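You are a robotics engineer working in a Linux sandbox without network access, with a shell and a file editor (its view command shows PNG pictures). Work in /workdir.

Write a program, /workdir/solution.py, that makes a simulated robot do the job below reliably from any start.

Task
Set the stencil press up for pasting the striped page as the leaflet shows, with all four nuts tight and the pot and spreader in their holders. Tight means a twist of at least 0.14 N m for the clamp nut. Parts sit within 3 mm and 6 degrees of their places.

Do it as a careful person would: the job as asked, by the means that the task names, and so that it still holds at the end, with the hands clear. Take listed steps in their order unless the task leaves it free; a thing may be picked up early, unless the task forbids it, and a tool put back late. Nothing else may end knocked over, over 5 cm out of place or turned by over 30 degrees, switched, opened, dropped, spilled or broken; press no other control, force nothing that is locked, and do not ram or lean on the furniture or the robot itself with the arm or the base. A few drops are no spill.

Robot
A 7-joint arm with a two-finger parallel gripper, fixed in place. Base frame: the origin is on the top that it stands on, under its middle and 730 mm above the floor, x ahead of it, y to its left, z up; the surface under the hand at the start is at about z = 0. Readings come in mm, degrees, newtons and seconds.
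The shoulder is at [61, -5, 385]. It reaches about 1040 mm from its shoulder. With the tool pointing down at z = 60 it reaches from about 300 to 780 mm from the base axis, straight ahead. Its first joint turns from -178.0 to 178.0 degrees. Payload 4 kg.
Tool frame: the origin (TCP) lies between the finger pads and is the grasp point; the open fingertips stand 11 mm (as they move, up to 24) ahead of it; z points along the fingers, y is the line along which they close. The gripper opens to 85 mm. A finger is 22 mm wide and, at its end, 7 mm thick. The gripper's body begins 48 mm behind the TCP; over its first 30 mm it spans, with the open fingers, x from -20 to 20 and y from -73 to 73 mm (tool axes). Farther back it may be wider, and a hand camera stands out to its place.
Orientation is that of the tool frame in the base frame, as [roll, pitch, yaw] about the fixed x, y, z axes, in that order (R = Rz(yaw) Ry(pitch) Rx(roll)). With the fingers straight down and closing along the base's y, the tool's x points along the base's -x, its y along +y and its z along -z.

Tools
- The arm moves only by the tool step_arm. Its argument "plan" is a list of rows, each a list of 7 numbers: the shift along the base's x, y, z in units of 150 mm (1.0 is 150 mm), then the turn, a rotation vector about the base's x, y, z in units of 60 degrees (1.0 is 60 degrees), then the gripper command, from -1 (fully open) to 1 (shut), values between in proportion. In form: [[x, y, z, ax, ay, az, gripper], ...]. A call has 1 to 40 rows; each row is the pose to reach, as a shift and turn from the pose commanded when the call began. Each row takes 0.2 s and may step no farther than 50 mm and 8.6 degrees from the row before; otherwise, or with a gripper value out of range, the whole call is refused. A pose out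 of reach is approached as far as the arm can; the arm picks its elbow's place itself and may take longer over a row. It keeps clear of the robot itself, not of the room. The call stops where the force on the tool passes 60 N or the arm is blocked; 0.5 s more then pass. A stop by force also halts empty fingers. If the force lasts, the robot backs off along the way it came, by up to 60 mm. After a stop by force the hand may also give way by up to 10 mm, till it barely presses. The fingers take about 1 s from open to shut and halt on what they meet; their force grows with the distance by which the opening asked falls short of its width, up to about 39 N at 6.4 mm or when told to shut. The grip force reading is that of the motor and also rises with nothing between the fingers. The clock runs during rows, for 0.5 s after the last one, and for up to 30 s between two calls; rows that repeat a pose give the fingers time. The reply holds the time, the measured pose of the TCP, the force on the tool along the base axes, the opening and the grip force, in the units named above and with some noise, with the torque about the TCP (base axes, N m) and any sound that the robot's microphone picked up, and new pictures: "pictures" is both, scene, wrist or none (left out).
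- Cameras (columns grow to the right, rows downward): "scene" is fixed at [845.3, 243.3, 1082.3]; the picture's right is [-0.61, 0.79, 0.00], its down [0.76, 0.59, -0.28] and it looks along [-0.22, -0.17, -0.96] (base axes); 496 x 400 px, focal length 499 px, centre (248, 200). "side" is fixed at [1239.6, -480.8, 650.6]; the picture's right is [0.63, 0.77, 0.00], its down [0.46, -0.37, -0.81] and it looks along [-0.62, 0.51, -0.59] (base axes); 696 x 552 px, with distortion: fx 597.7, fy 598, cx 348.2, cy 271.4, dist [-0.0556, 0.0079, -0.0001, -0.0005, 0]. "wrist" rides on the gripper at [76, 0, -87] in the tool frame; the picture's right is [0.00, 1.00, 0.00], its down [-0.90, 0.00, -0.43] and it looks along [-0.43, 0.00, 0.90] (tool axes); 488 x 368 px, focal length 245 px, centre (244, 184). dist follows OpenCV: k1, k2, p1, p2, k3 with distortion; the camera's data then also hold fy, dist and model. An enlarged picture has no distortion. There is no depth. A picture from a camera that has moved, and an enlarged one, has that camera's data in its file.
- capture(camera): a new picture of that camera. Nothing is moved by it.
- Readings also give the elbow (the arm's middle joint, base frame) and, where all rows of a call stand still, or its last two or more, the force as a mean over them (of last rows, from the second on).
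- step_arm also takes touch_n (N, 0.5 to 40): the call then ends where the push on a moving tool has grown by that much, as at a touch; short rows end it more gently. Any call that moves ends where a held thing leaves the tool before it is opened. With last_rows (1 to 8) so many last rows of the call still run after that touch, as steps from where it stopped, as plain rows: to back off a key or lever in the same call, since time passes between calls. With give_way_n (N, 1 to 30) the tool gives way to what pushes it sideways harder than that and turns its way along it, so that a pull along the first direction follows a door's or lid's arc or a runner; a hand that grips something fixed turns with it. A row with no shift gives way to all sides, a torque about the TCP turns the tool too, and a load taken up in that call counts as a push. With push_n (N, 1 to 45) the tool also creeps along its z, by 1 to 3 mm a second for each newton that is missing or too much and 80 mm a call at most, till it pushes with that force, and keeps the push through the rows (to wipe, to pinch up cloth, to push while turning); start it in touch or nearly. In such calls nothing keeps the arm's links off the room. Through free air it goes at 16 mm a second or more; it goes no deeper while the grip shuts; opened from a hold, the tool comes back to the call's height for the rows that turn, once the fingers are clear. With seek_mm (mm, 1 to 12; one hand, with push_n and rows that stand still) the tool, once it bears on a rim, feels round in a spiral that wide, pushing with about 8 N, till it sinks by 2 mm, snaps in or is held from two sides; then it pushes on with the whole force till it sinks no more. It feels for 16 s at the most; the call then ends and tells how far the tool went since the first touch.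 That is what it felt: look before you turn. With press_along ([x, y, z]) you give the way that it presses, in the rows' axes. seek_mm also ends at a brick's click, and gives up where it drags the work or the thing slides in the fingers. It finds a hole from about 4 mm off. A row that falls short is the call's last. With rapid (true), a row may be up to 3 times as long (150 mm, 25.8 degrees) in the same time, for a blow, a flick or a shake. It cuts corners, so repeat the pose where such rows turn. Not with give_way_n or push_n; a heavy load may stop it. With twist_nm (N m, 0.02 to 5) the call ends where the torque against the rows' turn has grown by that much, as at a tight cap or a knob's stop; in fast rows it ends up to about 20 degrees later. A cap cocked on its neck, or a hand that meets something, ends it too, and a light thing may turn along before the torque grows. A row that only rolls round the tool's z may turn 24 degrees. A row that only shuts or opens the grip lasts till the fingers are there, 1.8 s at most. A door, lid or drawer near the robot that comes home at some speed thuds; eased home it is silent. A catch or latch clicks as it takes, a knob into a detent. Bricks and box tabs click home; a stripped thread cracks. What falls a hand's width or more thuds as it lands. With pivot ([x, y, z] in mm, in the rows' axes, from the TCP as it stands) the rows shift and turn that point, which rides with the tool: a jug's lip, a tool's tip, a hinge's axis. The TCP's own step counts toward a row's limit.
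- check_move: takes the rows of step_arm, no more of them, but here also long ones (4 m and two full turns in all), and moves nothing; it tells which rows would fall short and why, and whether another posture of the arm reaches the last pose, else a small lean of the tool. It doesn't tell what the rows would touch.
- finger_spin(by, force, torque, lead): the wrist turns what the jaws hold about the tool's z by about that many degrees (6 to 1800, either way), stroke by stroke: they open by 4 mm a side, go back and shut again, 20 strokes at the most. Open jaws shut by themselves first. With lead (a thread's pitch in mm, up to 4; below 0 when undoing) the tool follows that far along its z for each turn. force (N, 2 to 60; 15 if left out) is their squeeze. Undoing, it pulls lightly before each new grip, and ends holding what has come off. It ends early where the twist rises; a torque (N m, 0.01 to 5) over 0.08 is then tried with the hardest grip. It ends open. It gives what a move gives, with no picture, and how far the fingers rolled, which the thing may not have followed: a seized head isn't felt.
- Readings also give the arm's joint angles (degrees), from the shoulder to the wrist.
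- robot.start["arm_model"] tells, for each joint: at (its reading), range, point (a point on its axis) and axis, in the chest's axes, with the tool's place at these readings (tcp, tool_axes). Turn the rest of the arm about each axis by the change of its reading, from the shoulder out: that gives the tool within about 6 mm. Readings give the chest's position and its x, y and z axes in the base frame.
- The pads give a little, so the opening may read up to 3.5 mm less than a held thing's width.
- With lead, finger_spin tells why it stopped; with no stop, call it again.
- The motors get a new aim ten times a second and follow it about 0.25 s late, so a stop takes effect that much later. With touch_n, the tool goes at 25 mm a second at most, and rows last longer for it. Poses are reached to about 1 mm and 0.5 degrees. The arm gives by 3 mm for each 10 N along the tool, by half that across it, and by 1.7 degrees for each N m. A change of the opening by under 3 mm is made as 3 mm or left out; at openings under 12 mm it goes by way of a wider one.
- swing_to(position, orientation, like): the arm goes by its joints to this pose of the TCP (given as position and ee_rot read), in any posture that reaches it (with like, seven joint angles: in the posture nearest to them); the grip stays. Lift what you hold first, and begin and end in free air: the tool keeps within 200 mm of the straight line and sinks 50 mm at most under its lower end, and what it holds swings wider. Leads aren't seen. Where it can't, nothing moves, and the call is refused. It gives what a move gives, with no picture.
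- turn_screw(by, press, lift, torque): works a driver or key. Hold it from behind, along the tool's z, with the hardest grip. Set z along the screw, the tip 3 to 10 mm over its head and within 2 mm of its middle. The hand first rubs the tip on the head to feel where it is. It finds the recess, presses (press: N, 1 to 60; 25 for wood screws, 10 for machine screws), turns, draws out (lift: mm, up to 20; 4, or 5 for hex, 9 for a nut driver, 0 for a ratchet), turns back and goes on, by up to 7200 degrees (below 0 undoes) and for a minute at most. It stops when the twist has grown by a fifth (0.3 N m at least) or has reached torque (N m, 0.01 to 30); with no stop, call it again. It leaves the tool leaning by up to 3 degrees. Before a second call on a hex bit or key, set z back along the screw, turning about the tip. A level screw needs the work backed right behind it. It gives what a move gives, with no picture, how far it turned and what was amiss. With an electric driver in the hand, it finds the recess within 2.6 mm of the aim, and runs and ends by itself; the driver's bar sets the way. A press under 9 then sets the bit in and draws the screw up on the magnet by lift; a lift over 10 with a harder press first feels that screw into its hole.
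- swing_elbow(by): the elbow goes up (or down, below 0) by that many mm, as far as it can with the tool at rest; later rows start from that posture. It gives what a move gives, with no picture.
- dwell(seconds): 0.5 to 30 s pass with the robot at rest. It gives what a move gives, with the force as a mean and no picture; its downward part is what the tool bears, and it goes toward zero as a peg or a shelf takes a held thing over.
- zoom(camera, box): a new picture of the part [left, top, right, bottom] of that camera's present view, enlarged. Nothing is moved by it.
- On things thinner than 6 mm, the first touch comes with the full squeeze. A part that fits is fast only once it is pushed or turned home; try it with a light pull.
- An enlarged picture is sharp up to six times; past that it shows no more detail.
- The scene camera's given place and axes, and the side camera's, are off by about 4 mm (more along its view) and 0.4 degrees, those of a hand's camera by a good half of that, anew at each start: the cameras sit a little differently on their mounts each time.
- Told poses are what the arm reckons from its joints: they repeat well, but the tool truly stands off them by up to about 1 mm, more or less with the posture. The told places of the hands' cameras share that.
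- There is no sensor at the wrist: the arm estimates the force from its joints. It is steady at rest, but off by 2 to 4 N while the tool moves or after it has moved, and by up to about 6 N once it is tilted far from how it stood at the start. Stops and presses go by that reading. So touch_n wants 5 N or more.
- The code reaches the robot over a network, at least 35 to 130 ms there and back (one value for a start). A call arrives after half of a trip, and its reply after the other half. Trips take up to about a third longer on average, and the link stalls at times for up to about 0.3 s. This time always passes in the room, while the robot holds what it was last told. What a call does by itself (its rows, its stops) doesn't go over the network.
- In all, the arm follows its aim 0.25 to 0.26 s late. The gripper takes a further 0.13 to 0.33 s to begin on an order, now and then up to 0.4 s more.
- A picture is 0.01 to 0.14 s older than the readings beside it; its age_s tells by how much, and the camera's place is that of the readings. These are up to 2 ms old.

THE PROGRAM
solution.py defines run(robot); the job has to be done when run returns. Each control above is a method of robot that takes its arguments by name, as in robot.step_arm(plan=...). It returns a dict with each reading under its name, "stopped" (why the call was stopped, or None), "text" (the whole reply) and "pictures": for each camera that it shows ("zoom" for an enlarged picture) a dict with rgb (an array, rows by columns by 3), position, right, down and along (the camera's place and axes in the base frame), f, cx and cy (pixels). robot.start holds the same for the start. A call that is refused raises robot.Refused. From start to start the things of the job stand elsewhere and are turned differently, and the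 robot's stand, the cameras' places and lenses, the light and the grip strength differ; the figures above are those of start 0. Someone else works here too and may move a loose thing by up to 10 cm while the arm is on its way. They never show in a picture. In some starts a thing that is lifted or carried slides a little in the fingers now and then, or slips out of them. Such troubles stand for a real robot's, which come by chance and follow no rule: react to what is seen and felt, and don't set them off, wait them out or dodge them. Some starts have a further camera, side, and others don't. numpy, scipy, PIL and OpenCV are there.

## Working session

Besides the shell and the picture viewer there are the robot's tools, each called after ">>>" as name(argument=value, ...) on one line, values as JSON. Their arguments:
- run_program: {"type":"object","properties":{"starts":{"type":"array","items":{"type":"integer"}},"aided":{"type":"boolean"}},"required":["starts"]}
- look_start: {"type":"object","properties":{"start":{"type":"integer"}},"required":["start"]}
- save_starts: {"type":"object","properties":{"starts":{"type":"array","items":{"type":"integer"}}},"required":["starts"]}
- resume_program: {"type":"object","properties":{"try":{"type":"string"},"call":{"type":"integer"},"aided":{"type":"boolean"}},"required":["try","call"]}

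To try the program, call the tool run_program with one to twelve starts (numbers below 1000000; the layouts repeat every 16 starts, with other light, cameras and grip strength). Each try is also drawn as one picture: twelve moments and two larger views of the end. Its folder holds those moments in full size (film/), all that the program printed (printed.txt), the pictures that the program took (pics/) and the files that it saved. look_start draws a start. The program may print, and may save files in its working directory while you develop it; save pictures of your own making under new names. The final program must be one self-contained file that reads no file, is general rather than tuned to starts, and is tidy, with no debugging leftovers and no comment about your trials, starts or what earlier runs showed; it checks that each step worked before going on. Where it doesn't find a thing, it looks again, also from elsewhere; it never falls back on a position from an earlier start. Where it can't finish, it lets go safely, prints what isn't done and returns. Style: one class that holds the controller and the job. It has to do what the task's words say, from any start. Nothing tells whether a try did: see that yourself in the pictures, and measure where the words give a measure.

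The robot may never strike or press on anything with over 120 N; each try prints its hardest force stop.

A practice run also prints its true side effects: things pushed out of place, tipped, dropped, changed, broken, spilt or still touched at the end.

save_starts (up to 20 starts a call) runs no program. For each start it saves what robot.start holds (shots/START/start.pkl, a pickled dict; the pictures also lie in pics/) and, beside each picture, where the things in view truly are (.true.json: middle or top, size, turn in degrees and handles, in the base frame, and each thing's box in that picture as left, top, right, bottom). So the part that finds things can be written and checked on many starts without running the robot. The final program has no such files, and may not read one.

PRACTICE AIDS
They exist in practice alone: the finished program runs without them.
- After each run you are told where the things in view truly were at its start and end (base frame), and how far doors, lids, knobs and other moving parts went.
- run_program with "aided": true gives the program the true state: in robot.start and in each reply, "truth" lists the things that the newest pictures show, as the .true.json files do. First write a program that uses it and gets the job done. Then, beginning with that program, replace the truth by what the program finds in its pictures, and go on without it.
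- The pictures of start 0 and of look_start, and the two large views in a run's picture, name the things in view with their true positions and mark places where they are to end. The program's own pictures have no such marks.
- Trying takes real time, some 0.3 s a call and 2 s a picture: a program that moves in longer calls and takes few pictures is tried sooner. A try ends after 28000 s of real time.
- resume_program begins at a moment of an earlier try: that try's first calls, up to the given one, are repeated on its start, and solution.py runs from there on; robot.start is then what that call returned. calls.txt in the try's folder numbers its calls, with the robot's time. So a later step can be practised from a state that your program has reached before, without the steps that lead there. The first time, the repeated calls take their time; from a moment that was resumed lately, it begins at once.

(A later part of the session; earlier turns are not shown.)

View /workdir/tmp/v.png

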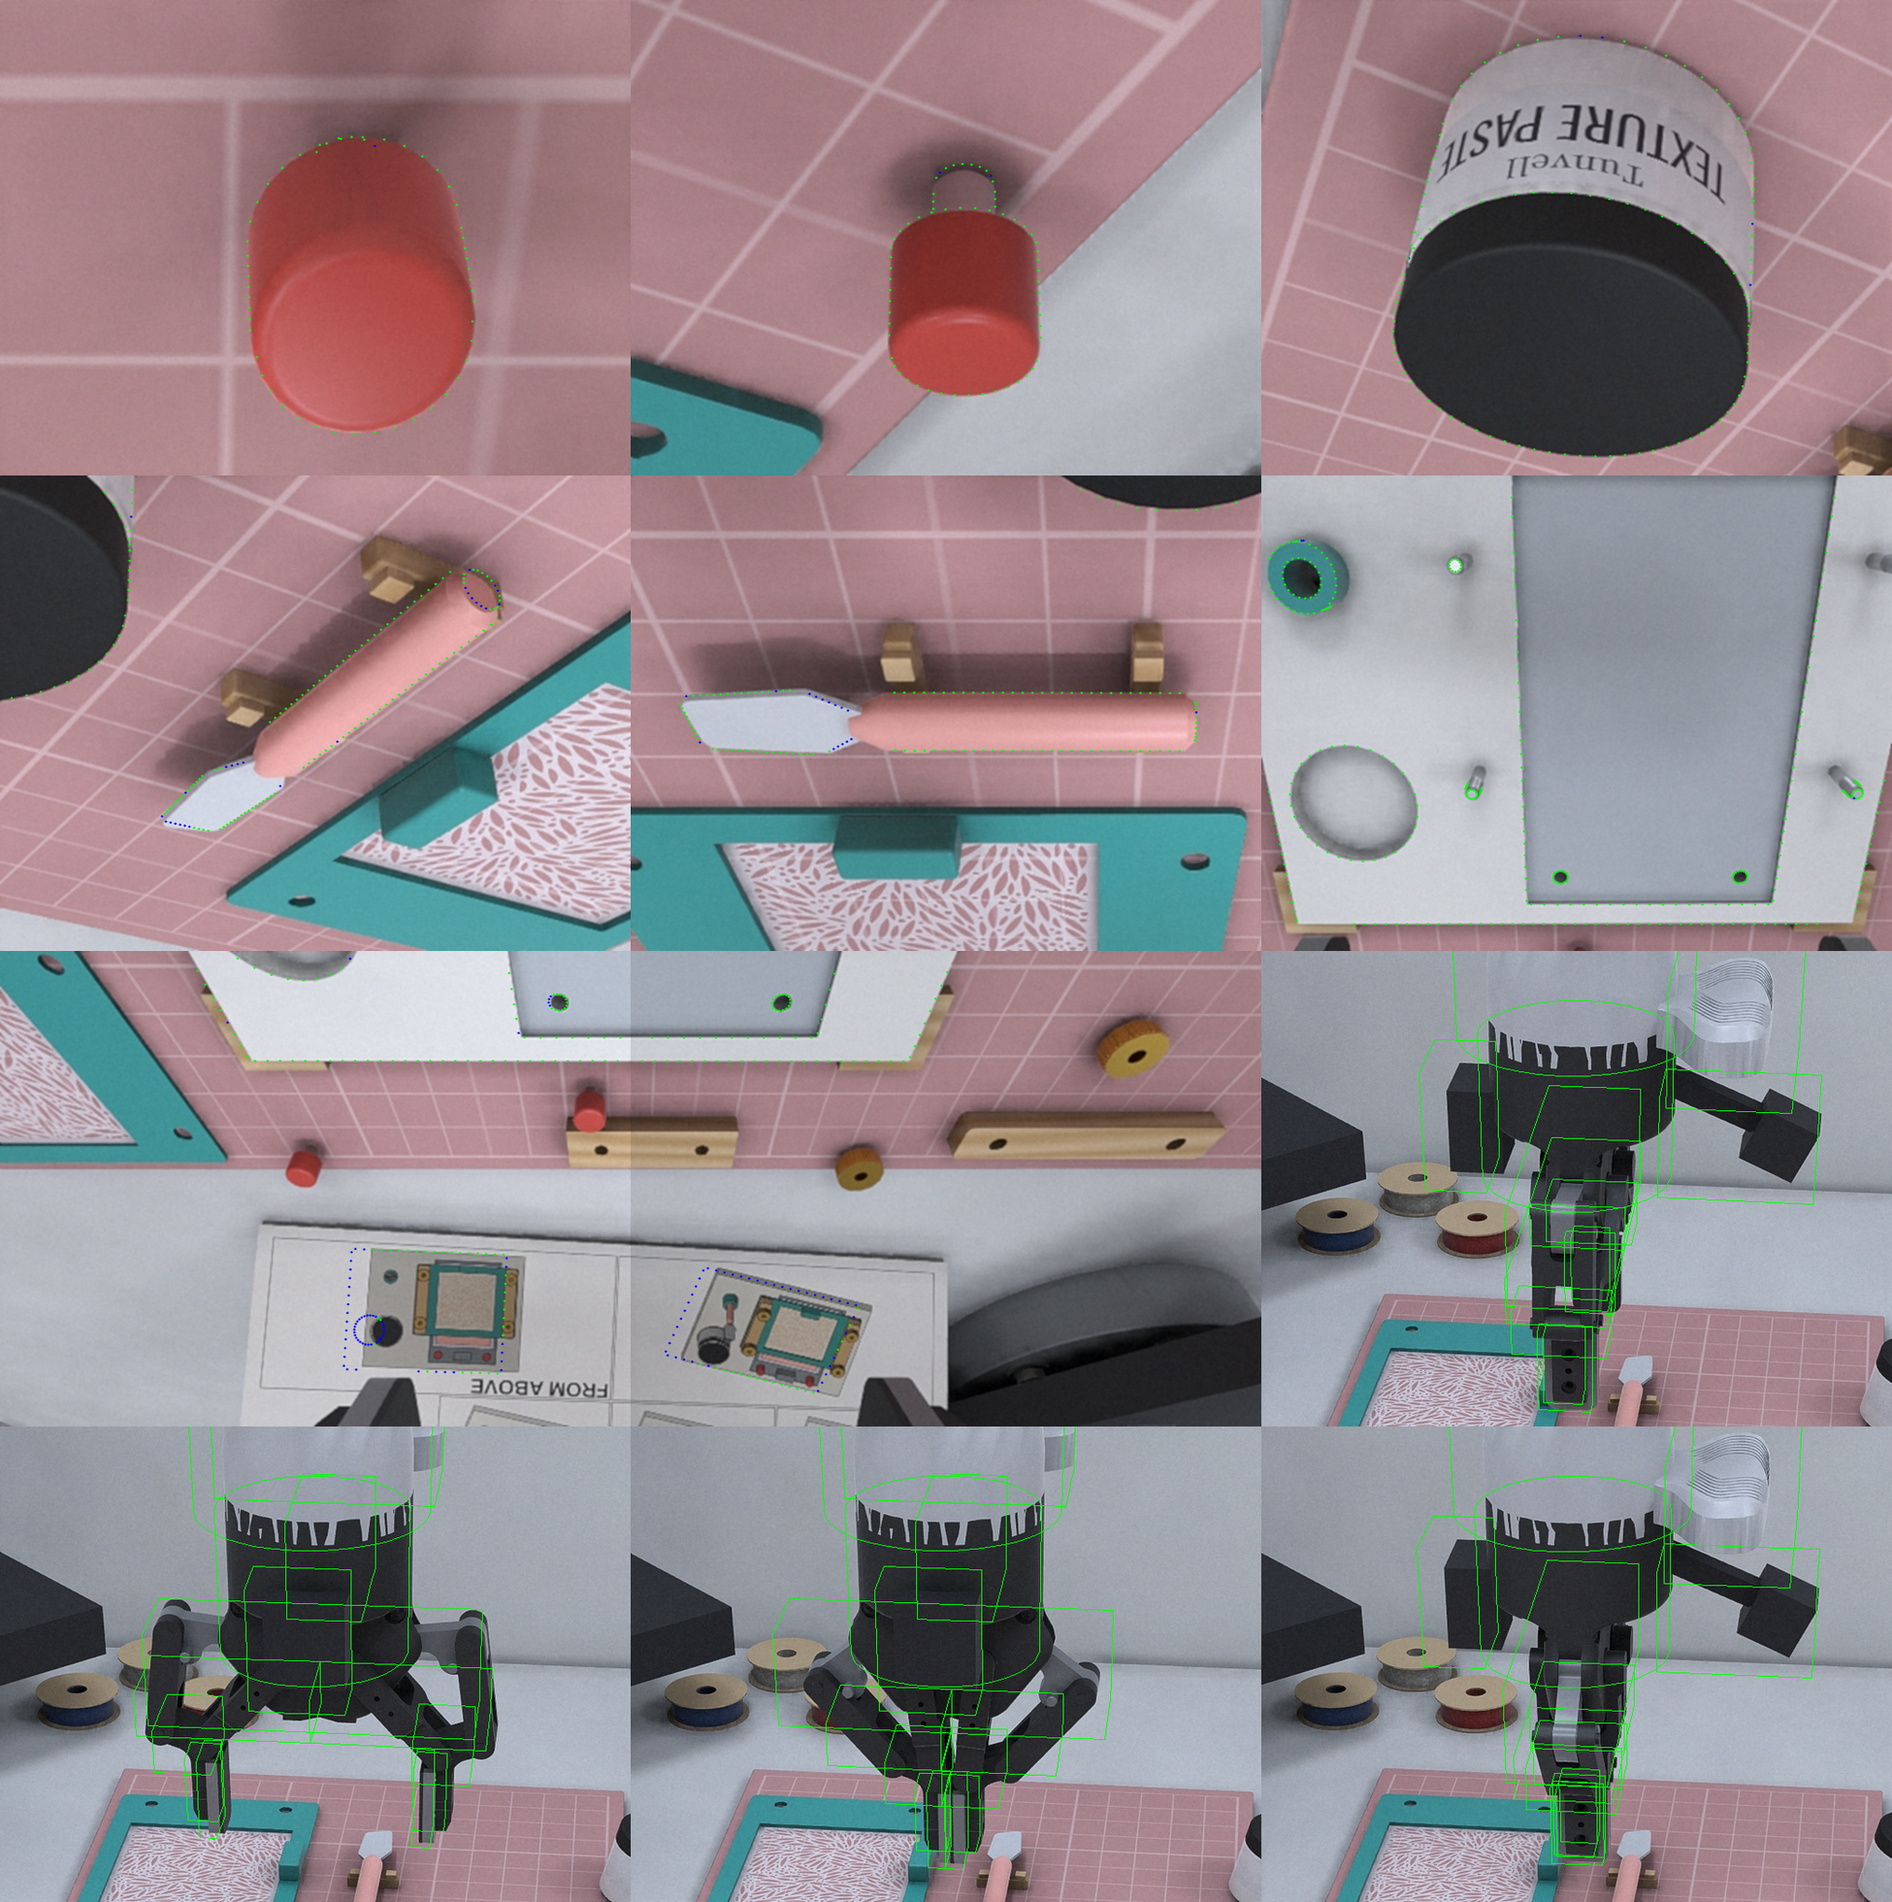

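```bash
cd /workdir; ls; cat build.sh; cat src/10_head.py
```

```text
build.sh
dev
pics
press.py
runs
shots
solution.py
src
start0
tmp
#!/bin/sh
cat /workdir/src/[0-9]*.py > /workdir/press.py && python3 -c "import sys; sys.path.insert(0,'/workdir'); import press"
"""Sets the stencil press up as its leaflet shows.

Every part is found by fitting a model of its edges to pictures of the hand camera, which is
first calibrated on the press. Grasps are planned against a model of the room, and each part is
measured again in the hand and at its place. Lengths are mm, angles degrees, poses 4 x 4.
The press frame lies on the table under the middle of the press, with y towards the leaflet.
"""
from functools import lru_cache
from itertools import product
from types import SimpleNamespace as Record

import cv2
import numpy as np
from scipy.spatial.transform import Rotation

X, Y, Z = np.eye(3)


# ---------------------------------------------------------------- poses

def shift(*offset):
    pose = np.eye(4)
    pose[:3, 3] = np.ravel(offset)
    return pose


def turn(axis, angle=1.0):
    pose = np.eye(4)
    pose[:3, :3] = cv2.Rodrigues(np.radians(angle) * np.asarray(axis, float))[0]
    return pose


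def inverse(pose):
    return np.linalg.inv(pose)


def carry(pose, points):
    return np.asarray(points, float) @ pose[:3, :3].T + pose[:3, 3]


def unit(vectors):
    return vectors / np.maximum(np.linalg.norm(vectors, axis=-1, keepdims=True), 1e-9)


def angle_between(a, b):
    return np.degrees(np.arctan2(np.linalg.norm(np.cross(a, b)), np.dot(a, b)))


def difference(start, end):
    """The shift and the rotation vector that lead from one pose to another."""
    spin = Rotation.from_matrix(end[:3, :3] @ start[:3, :3].T).as_rotvec(degrees=True)
    return end[:3, 3] - start[:3, 3], spin


def moved(pose, offset, spin=(0, 0, 0)):
    """The pose shifted, and turned about its own origin, along the base's axes."""
    result = turn(spin) @ pose
    result[:3, 3] = pose[:3, 3] + offset
    return result


def aimed(pose, column, direction):
    """The pose after the least turn that lays one of its axes along a direction."""
    axis = pose[:3, column]
    return moved(pose, 0, unit(np.cross(axis, direction)) * angle_between(axis, direction))


def distance(a, b):
    """How far apart the origins of two poses are."""
    return np.linalg.norm(a[:3, 3] - b[:3, 3])


# ---------------------------------------------------------------- solids

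def box(x0, x1, y0, y1, z0, z1):
    return [(x0 + x1) / 2, (y0 + y1) / 2, (z0 + z1) / 2,
            abs(x1 - x0) / 2, abs(y1 - y0) / 2, abs(z1 - z0) / 2, 0]


def cylinder(x, y, radius, z0, z1):
    return [x, y, (z0 + z1) / 2, radius, radius, abs(z1 - z0) / 2, 1]


def posed(solids, pose):
    """Rows of [middle, half sizes, round or not, axes] in the frame that the pose is given in."""
    solids = np.array(solids, float)
    axes = np.tile(pose[:3, :3].ravel(), (len(solids), 1))
    return np.hstack([carry(pose, solids[:, :3]), solids[:, 3:7], axes])


def within(solids, points):
    """The points in the frame of each solid."""
    return (points[None] - solids[:, None, :3]) @ solids[:, 7:].reshape(-1, 3, 3)


def gaps(solids, points):
    """The signed distance of each point (columns) from each solid (rows)."""
    local = within(solids, points)
    beyond = np.abs(local) - solids[:, None, 3:6]
    rounds = solids[:, 6] > 0
    beyond[rounds, :, 0] = np.linalg.norm(local[rounds, :, :2], axis=2) - solids[rounds, 3:4]
    beyond[rounds, :, 1] = -1e3
    return np.linalg.norm(np.maximum(beyond, 0), axis=2) + np.minimum(beyond.max(2), 0)


def clearance(solids, points, limit=60.0):
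    """The least distance between points and solids, up to a limit."""
    middle = points.mean(0)
    radius = np.linalg.norm(points - middle, axis=1).max()
    near = gaps(solids, middle[None])[:, 0] < radius + limit
    return min(gaps(solids[near], points).min(), limit) if near.any() else limit


def hidden(solids, eye, points):
    """Which points have a solid between themselves and the eye."""
    start = within(solids, eye[None])
    ray = within(solids, points) - start
    ray[np.abs(ray) < 1e-9] = 1e-9
    half = solids[:, None, 3:6]
    first, last = (-np.sign(ray) * half - start) / ray, (np.sign(ray) * half - start) / ray
    enter, leave = first.max(2), last.min(2)
    rounds = solids[:, 6] > 0
    flat_start, flat_ray = start[rounds, :, :2], ray[rounds, :, :2]
    a, b = (flat_ray ** 2).sum(2), (flat_start * flat_ray).sum(2)
    root = b * b - a * ((flat_start ** 2).sum(2) - solids[rounds, 3:4] ** 2)
    width = np.sqrt(np.maximum(root, 0))
    enter[rounds] = np.maximum(enter[rounds], (-b - width) / a)
    leave[rounds] = np.minimum(leave[rounds], (-b + width) / a)
    return ((enter < leave) & (enter < 1) & (enter > 0)).any(0)


def surface(solids, spacing):
    """Points all over the surfaces of solids."""
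    points = []
    for *middle, hx, hy, hz, is_round in solids:
        counts = [int(np.ceil(2 * half / spacing)) + 1 for half in (hx, hy, hz)]
        cube = np.array(list(product(*(np.linspace(-1, 1, count) for count in counts))))
        cube = cube[np.abs(cube).max(1) == 1]
        if is_round:
            cube[:, :2] = unit(cube[:, :2]) * np.abs(cube[:, :2]).max(1, keepdims=True)
        points.append(cube * [hx, hy, hz] + middle)
    return np.vstack(points)


# ---------------------------------------------------------------- edges
# An edge sample is a row of: point, tangent, the normals of its two faces, the way outward,
# the change of colour to expect on that way (weights of red, green and blue), and its sort.

PRINTED, SHARP, OUTLINE = range(3)
ANY = (0, 0, 0)
DARK = (1 / 3, 1 / 3, 1 / 3)
LIGHT = (-1 / 3, -1 / 3, -1 / 3)
RED = (-0.7, 0.7, 0)
TEAL = (1, -0.7, -0.3)
YELLOW = (-0.15, -0.75, 0.9)
NOT_PINK = (0.8, -0.8, 0)


def circle(x, y, radius, count=32):
    angles = np.arange(count) * 2 * np.pi / count
    normals = np.stack([np.cos(angles), np.sin(angles), 0 * angles], 1)
    return [x, y, 0] + radius * normals, normals


def polygon(corners, spacing, margin=2.0):
    """Points and outward normals along a polygon that runs anticlockwise."""
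    corners = np.array([[x, y, 0.0] for x, y in corners])
    points, normals = [], []
    for start, end in zip(corners, np.roll(corners, -1, 0)):
        length, along = np.linalg.norm(end - start), unit(end - start)
        for run in np.linspace(margin, length - margin, max(5, int(length / spacing))):
            points.append(start + run * along)
            normals.append(np.cross(along, Z))
    return np.array(points), np.array(normals)


def rectangle(x0, x1, y0, y1, spacing, margin=2.0):
    return polygon([(x0, y0), (x1, y0), (x1, y1), (x0, y1)], spacing, margin)


def samples(points, tangents, face_a, face_b, outward, colour, sort):
    columns = np.broadcast_arrays(points, tangents, face_a, face_b, outward, np.array(colour))
    return np.hstack([*columns, np.full((len(points), 1), sort)])


def mark(line, z, colour, side=1):
    """A line on a flat face, such as the rim of a hole."""
    points, normals = line
    return samples(points + z * Z, np.cross(Z, normals), side * Z, side * Z, normals, colour,
                   PRINTED)


def rim(line, z, side, colour, sort=SHARP):
    """The top (side 1) or bottom (side -1) edge of an upright wall."""
    points, normals = line
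    return samples(points + z * Z, np.cross(Z, normals), side * Z, normals, normals + side * Z,
                   colour, sort)


def wall(x, y, radius, heights, colour):
    """The two lines along which a round wall is seen in outline."""
    points, normals = circle(x, y, radius, 36)
    before, after = carry(turn(Z, -5), normals), carry(turn(Z, 5), normals)
    return np.vstack([samples(points + z * Z, Z, before, after, normals, colour, OUTLINE)
                      for z in heights])


def relaid(edges, pose):
    edges = edges.copy()
    edges[:, :15] = (edges[:, :15].reshape(-1, 5, 3) @ pose[:3, :3].T).reshape(-1, 15)
    edges[:, :3] += pose[:3, 3]
    return edges


def shape(solids, edges, spacing=4.0):
    skin = surface(solids, spacing)
    return Record(solids=solids, edges=np.vstack(edges), skin=skin,
                  radius=np.linalg.norm(skin, axis=1).max())


# ---------------------------------------------------------------- the kit

STUDS = [(-111, 24), (41, 24), (-111, -60), (41, -60)]
PIN_HOLES = [(-77, 78), (7, 78)]
WELL, SOCKET = (97, 40), (97, -55)
BOARD_TOP, RECESS_FLOOR, PRESS_TOP, SOCKET_TOP, STUD_TOP = 8, 19, 22, 38, 47
LEAFLET_FACE = turn(X, 60) @ shift(0, 0, 3)
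LEAFLET_PICTURES = [[(56, 16), (146, 16), (146, 86), (56, 86)],
                    [(-159, 39), (-63, 19), (-40, 72), (-133, 93)]]
BLADE = [(-2, 28), (2, 28), (9.8, 39), (7.8, 64), (-7.8, 64), (-9.8, 39)]
BOTH_SIDES = (1, -1)

SHAPES = {
    "press": shape(
        [box(-133, 133, -102, 102, BOARD_TOP, RECESS_FLOOR),
         box(-133, -93, -102, 102, 15, PRESS_TOP), box(23, 133, -102, 102, 15, PRESS_TOP),
         box(-93, 23, -102, -89, 15, PRESS_TOP), box(-93, 23, 91, 102, 15, PRESS_TOP),
         cylinder(*SOCKET, 12, PRESS_TOP, SOCKET_TOP),
         *(cylinder(*stud, 3, PRESS_TOP, STUD_TOP - 1) for stud in STUDS)],
        [rim(rectangle(-133, 133, -102, 102, 5), PRESS_TOP, 1, NOT_PINK),
         mark(rectangle(-93, 23, -89, 91, 6), PRESS_TOP, DARK),
         mark(circle(*WELL, 27.6), PRESS_TOP, ANY),
         rim(circle(*SOCKET, 12), SOCKET_TOP, 1, TEAL),
         wall(*SOCKET, 12, range(25, 37, 2), TEAL),
         mark(circle(*SOCKET, 6.7, 20), SOCKET_TOP, DARK),
         *(mark(circle(*hole, 3.43, 16), RECESS_FLOOR, DARK) for hole in PIN_HOLES),
         *(mark(circle(*stud, 2.02, 12), STUD_TOP, ANY) for stud in STUDS),
         *(wall(*stud, 3, np.arange(38, 44.1, 1.5), ANY) for stud in STUDS)], 30),
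    "leaflet": shape(
        [box(-212, 212, 0, 306, -12, 0)],
        [relaid(mark(polygon(corners, 5), 0, DARK), LEAFLET_FACE) for corners in LEAFLET_PICTURES]
        + [relaid(mark(circle(133, 63, 8.5), 0, DARK), LEAFLET_FACE)], 100),
    "page": shape(
        [box(-57, 57, -89, 89, 0, 2.8), box(-15, 15, 70, 84, 2.8, 15)],
        [mark(rectangle(-52.6, 52.6, -85.2, 63, 4), 3, LIGHT),
         rim(rectangle(-57, 57, -89, 89, 6), 2.8, 1, ANY, OUTLINE),
         rim(rectangle(-57, 57, -89, 89, 6), 0, -1, ANY, OUTLINE),
         *(mark(circle(x, 77, 3.7, 24), 2.8, ANY) for x in (-42, 42))], 9),
    "stencil": shape(
        [box(-88, 88, -62, 62, 0, 3), box(-15, 15, -62, -50, 3, 15)],
        [rim(rectangle(-88, 88, -62, 62, 4, 5), 3, 1, TEAL, OUTLINE),
         rim(rectangle(-88, 88, -62, 62, 4, 5), 0, -1, TEAL, OUTLINE),
         rim(rectangle(-14.7, 14.7, -61.7, -50.3, 2), 14.7, 1, ANY, OUTLINE),
         mark(rectangle(-50, 50, -50, 50, 6), 3, ANY),
         *(mark(circle(x, y, 3.9, 20), 3, ANY) for x in (-76, 76) for y in (-42, 42))], 9),
    "bar": shape(
        [box(-10, 10, -60, 60, -6, 6)],
        [*(rim(rectangle(-10, 10, -60, 60, 3, 3), 6 * side, side, YELLOW) for side in BOTH_SIDES),
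         *(mark(circle(0, y, 3.9, 20), 6 * side, DARK, side)
           for y in (-42, 42) for side in BOTH_SIDES)]),
    "nut": shape(
        [cylinder(0, 0, 11, -6, 6)],
        [*(rim(circle(0, 0, 10.85, 48), 6 * side, side, YELLOW) for side in BOTH_SIDES),
         *(mark(circle(0, 0, 3.28, 20), 6 * side, DARK, side) for side in BOTH_SIDES),
         wall(0, 0, 10.85, np.linspace(-4.5, 4.5, 7), YELLOW)]),
    "pin": shape(
        [cylinder(0, 0, 7, -6, 6), cylinder(0, 0, 3, -15, -6)],
        [rim(circle(0, 0, 6.7), 5.7, 1, RED, OUTLINE), rim(circle(0, 0, 7), -6, -1, RED, OUTLINE),
         wall(0, 0, 7, np.linspace(-5, 4, 8), RED),
         wall(0, 0, 3, np.linspace(-13.5, -7, 8), ANY),
         rim(circle(0, 0, 2.8, 20), -14.8, -1, ANY, OUTLINE)], 2.5),
    "pot": shape(
        [cylinder(0, 0, 26, -22, 22)],
        [rim(circle(0, 0, 25.7, 64), 21.7, 1, DARK, OUTLINE),
         rim(circle(0, 0, 26, 64), 12, -1, DARK),
         wall(0, 0, 26, np.linspace(13, 20, 5), DARK),
         wall(0, 0, 26, np.linspace(-19, 10, 12), ANY),
         rim(circle(0, 0, 25.5, 48), -21.5, -1, ANY, OUTLINE)], 7),
    "spreader": shape(
        [cylinder(0, 0, 6, -40, 29), box(-9, 9, -0.6, 0.6, 33, 64)],
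        [wall(0, 0, 6, np.linspace(-37, 22, 30), ANY),
         rim(circle(0, 0, 4.2, 24), -40, -1, ANY),
         *(relaid(mark(polygon(BLADE, 1.5), 0.6 * side, NOT_PINK, side), turn(X, 90))
           for side in BOTH_SIDES)]),
}
SHAPES["leaflet"].solids = [box(-212, 212, 0, 306, -12, 0)]

# What is fixed round the press: table, board, corner blocks, pin rack, spreader rest, walls.
FIXTURES = [box(-2000, 610, -2000, 620, -50, 0), box(-400, 400, -140, 180, 0, BOARD_TOP),
            *(box(104 * x, 141 * x, 73 * y, 110 * y, BOARD_TOP, 17)
              for x, y in product(BOTH_SIDES, BOTH_SIDES)),
            box(-70, 10, 138, 162, BOARD_TOP, 19),
            *(box(x - 3, x + 3, -8, 20, BOARD_TOP, 15) for x in (210, 259)),
            *(box(x - 3, x + 3, y - 3, y + 3, 15, 20) for x in (210, 259) for y in (-4.5, 16.5)),
            box(610, 700, -2000, 700, -700, 2000), box(-2000, 700, 620, 700, -700, 2000)]
STAND = [box(-90, 130, -135, 295, 55, 102), cylinder(0, 0, 115, 0, 60),
         cylinder(60, 0, 52, 100, 440), cylinder(-10, 200, 60, 100, 1500)]


# ---------------------------------------------------------------- the hand

CAMERA_PLACE = np.array([75.7, 0, -87.3])
CAMERA = shift(CAMERA_PLACE) @ turn(Y, -25.5) @ turn(Z, 90)
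WRIST = [box(-20, 20, -68, 68, -90, -48), cylinder(0, 0, 39, -140, -78),
         box(-60, -35, -19, 19, -128, -76)]
BEHIND_CAMERA = [box(35, 98, -16, 16, -120, -76), box(40, 88, -46, 46, -175, -128),
                 cylinder(0, 0, 47, -355, -140)]


def fingertip(opening):
    """How far the fingertips stand ahead of the TCP."""
    return np.interp(opening, [0, 22, 40, 52, 60, 72, 85], [24.2, 24, 22.6, 20.7, 19.1, 15.8, 11.1])


def fingers(opening):
    """The solids of the two finger ends, and those of their links."""
    inner, tip = opening / 2, fingertip(opening)
    ends, links = [], []
    for side in BOTH_SIDES:
        ends += [box(-11, 11, side * inner, side * (inner + 7.5), tip - 38, tip),
                 box(-8, 8, side * inner, side * (inner + 13), tip - 38, tip - 7)]
        links += [box(-19, 19, side * inner, side * (inner + 24), tip - 56, tip - 36),
                  box(-20, 20, 0, side * min(73, inner + 48), tip - 74, tip - 54)]
    return ends, links


@lru_cache(maxsize=None)
def hand_skin(opening):
    """Points on the finger ends, and points on the rest of the hand."""
    ends, links = fingers(opening)
    return surface(ends, 3.8), surface(links + WRIST + BEHIND_CAMERA, 19)
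```

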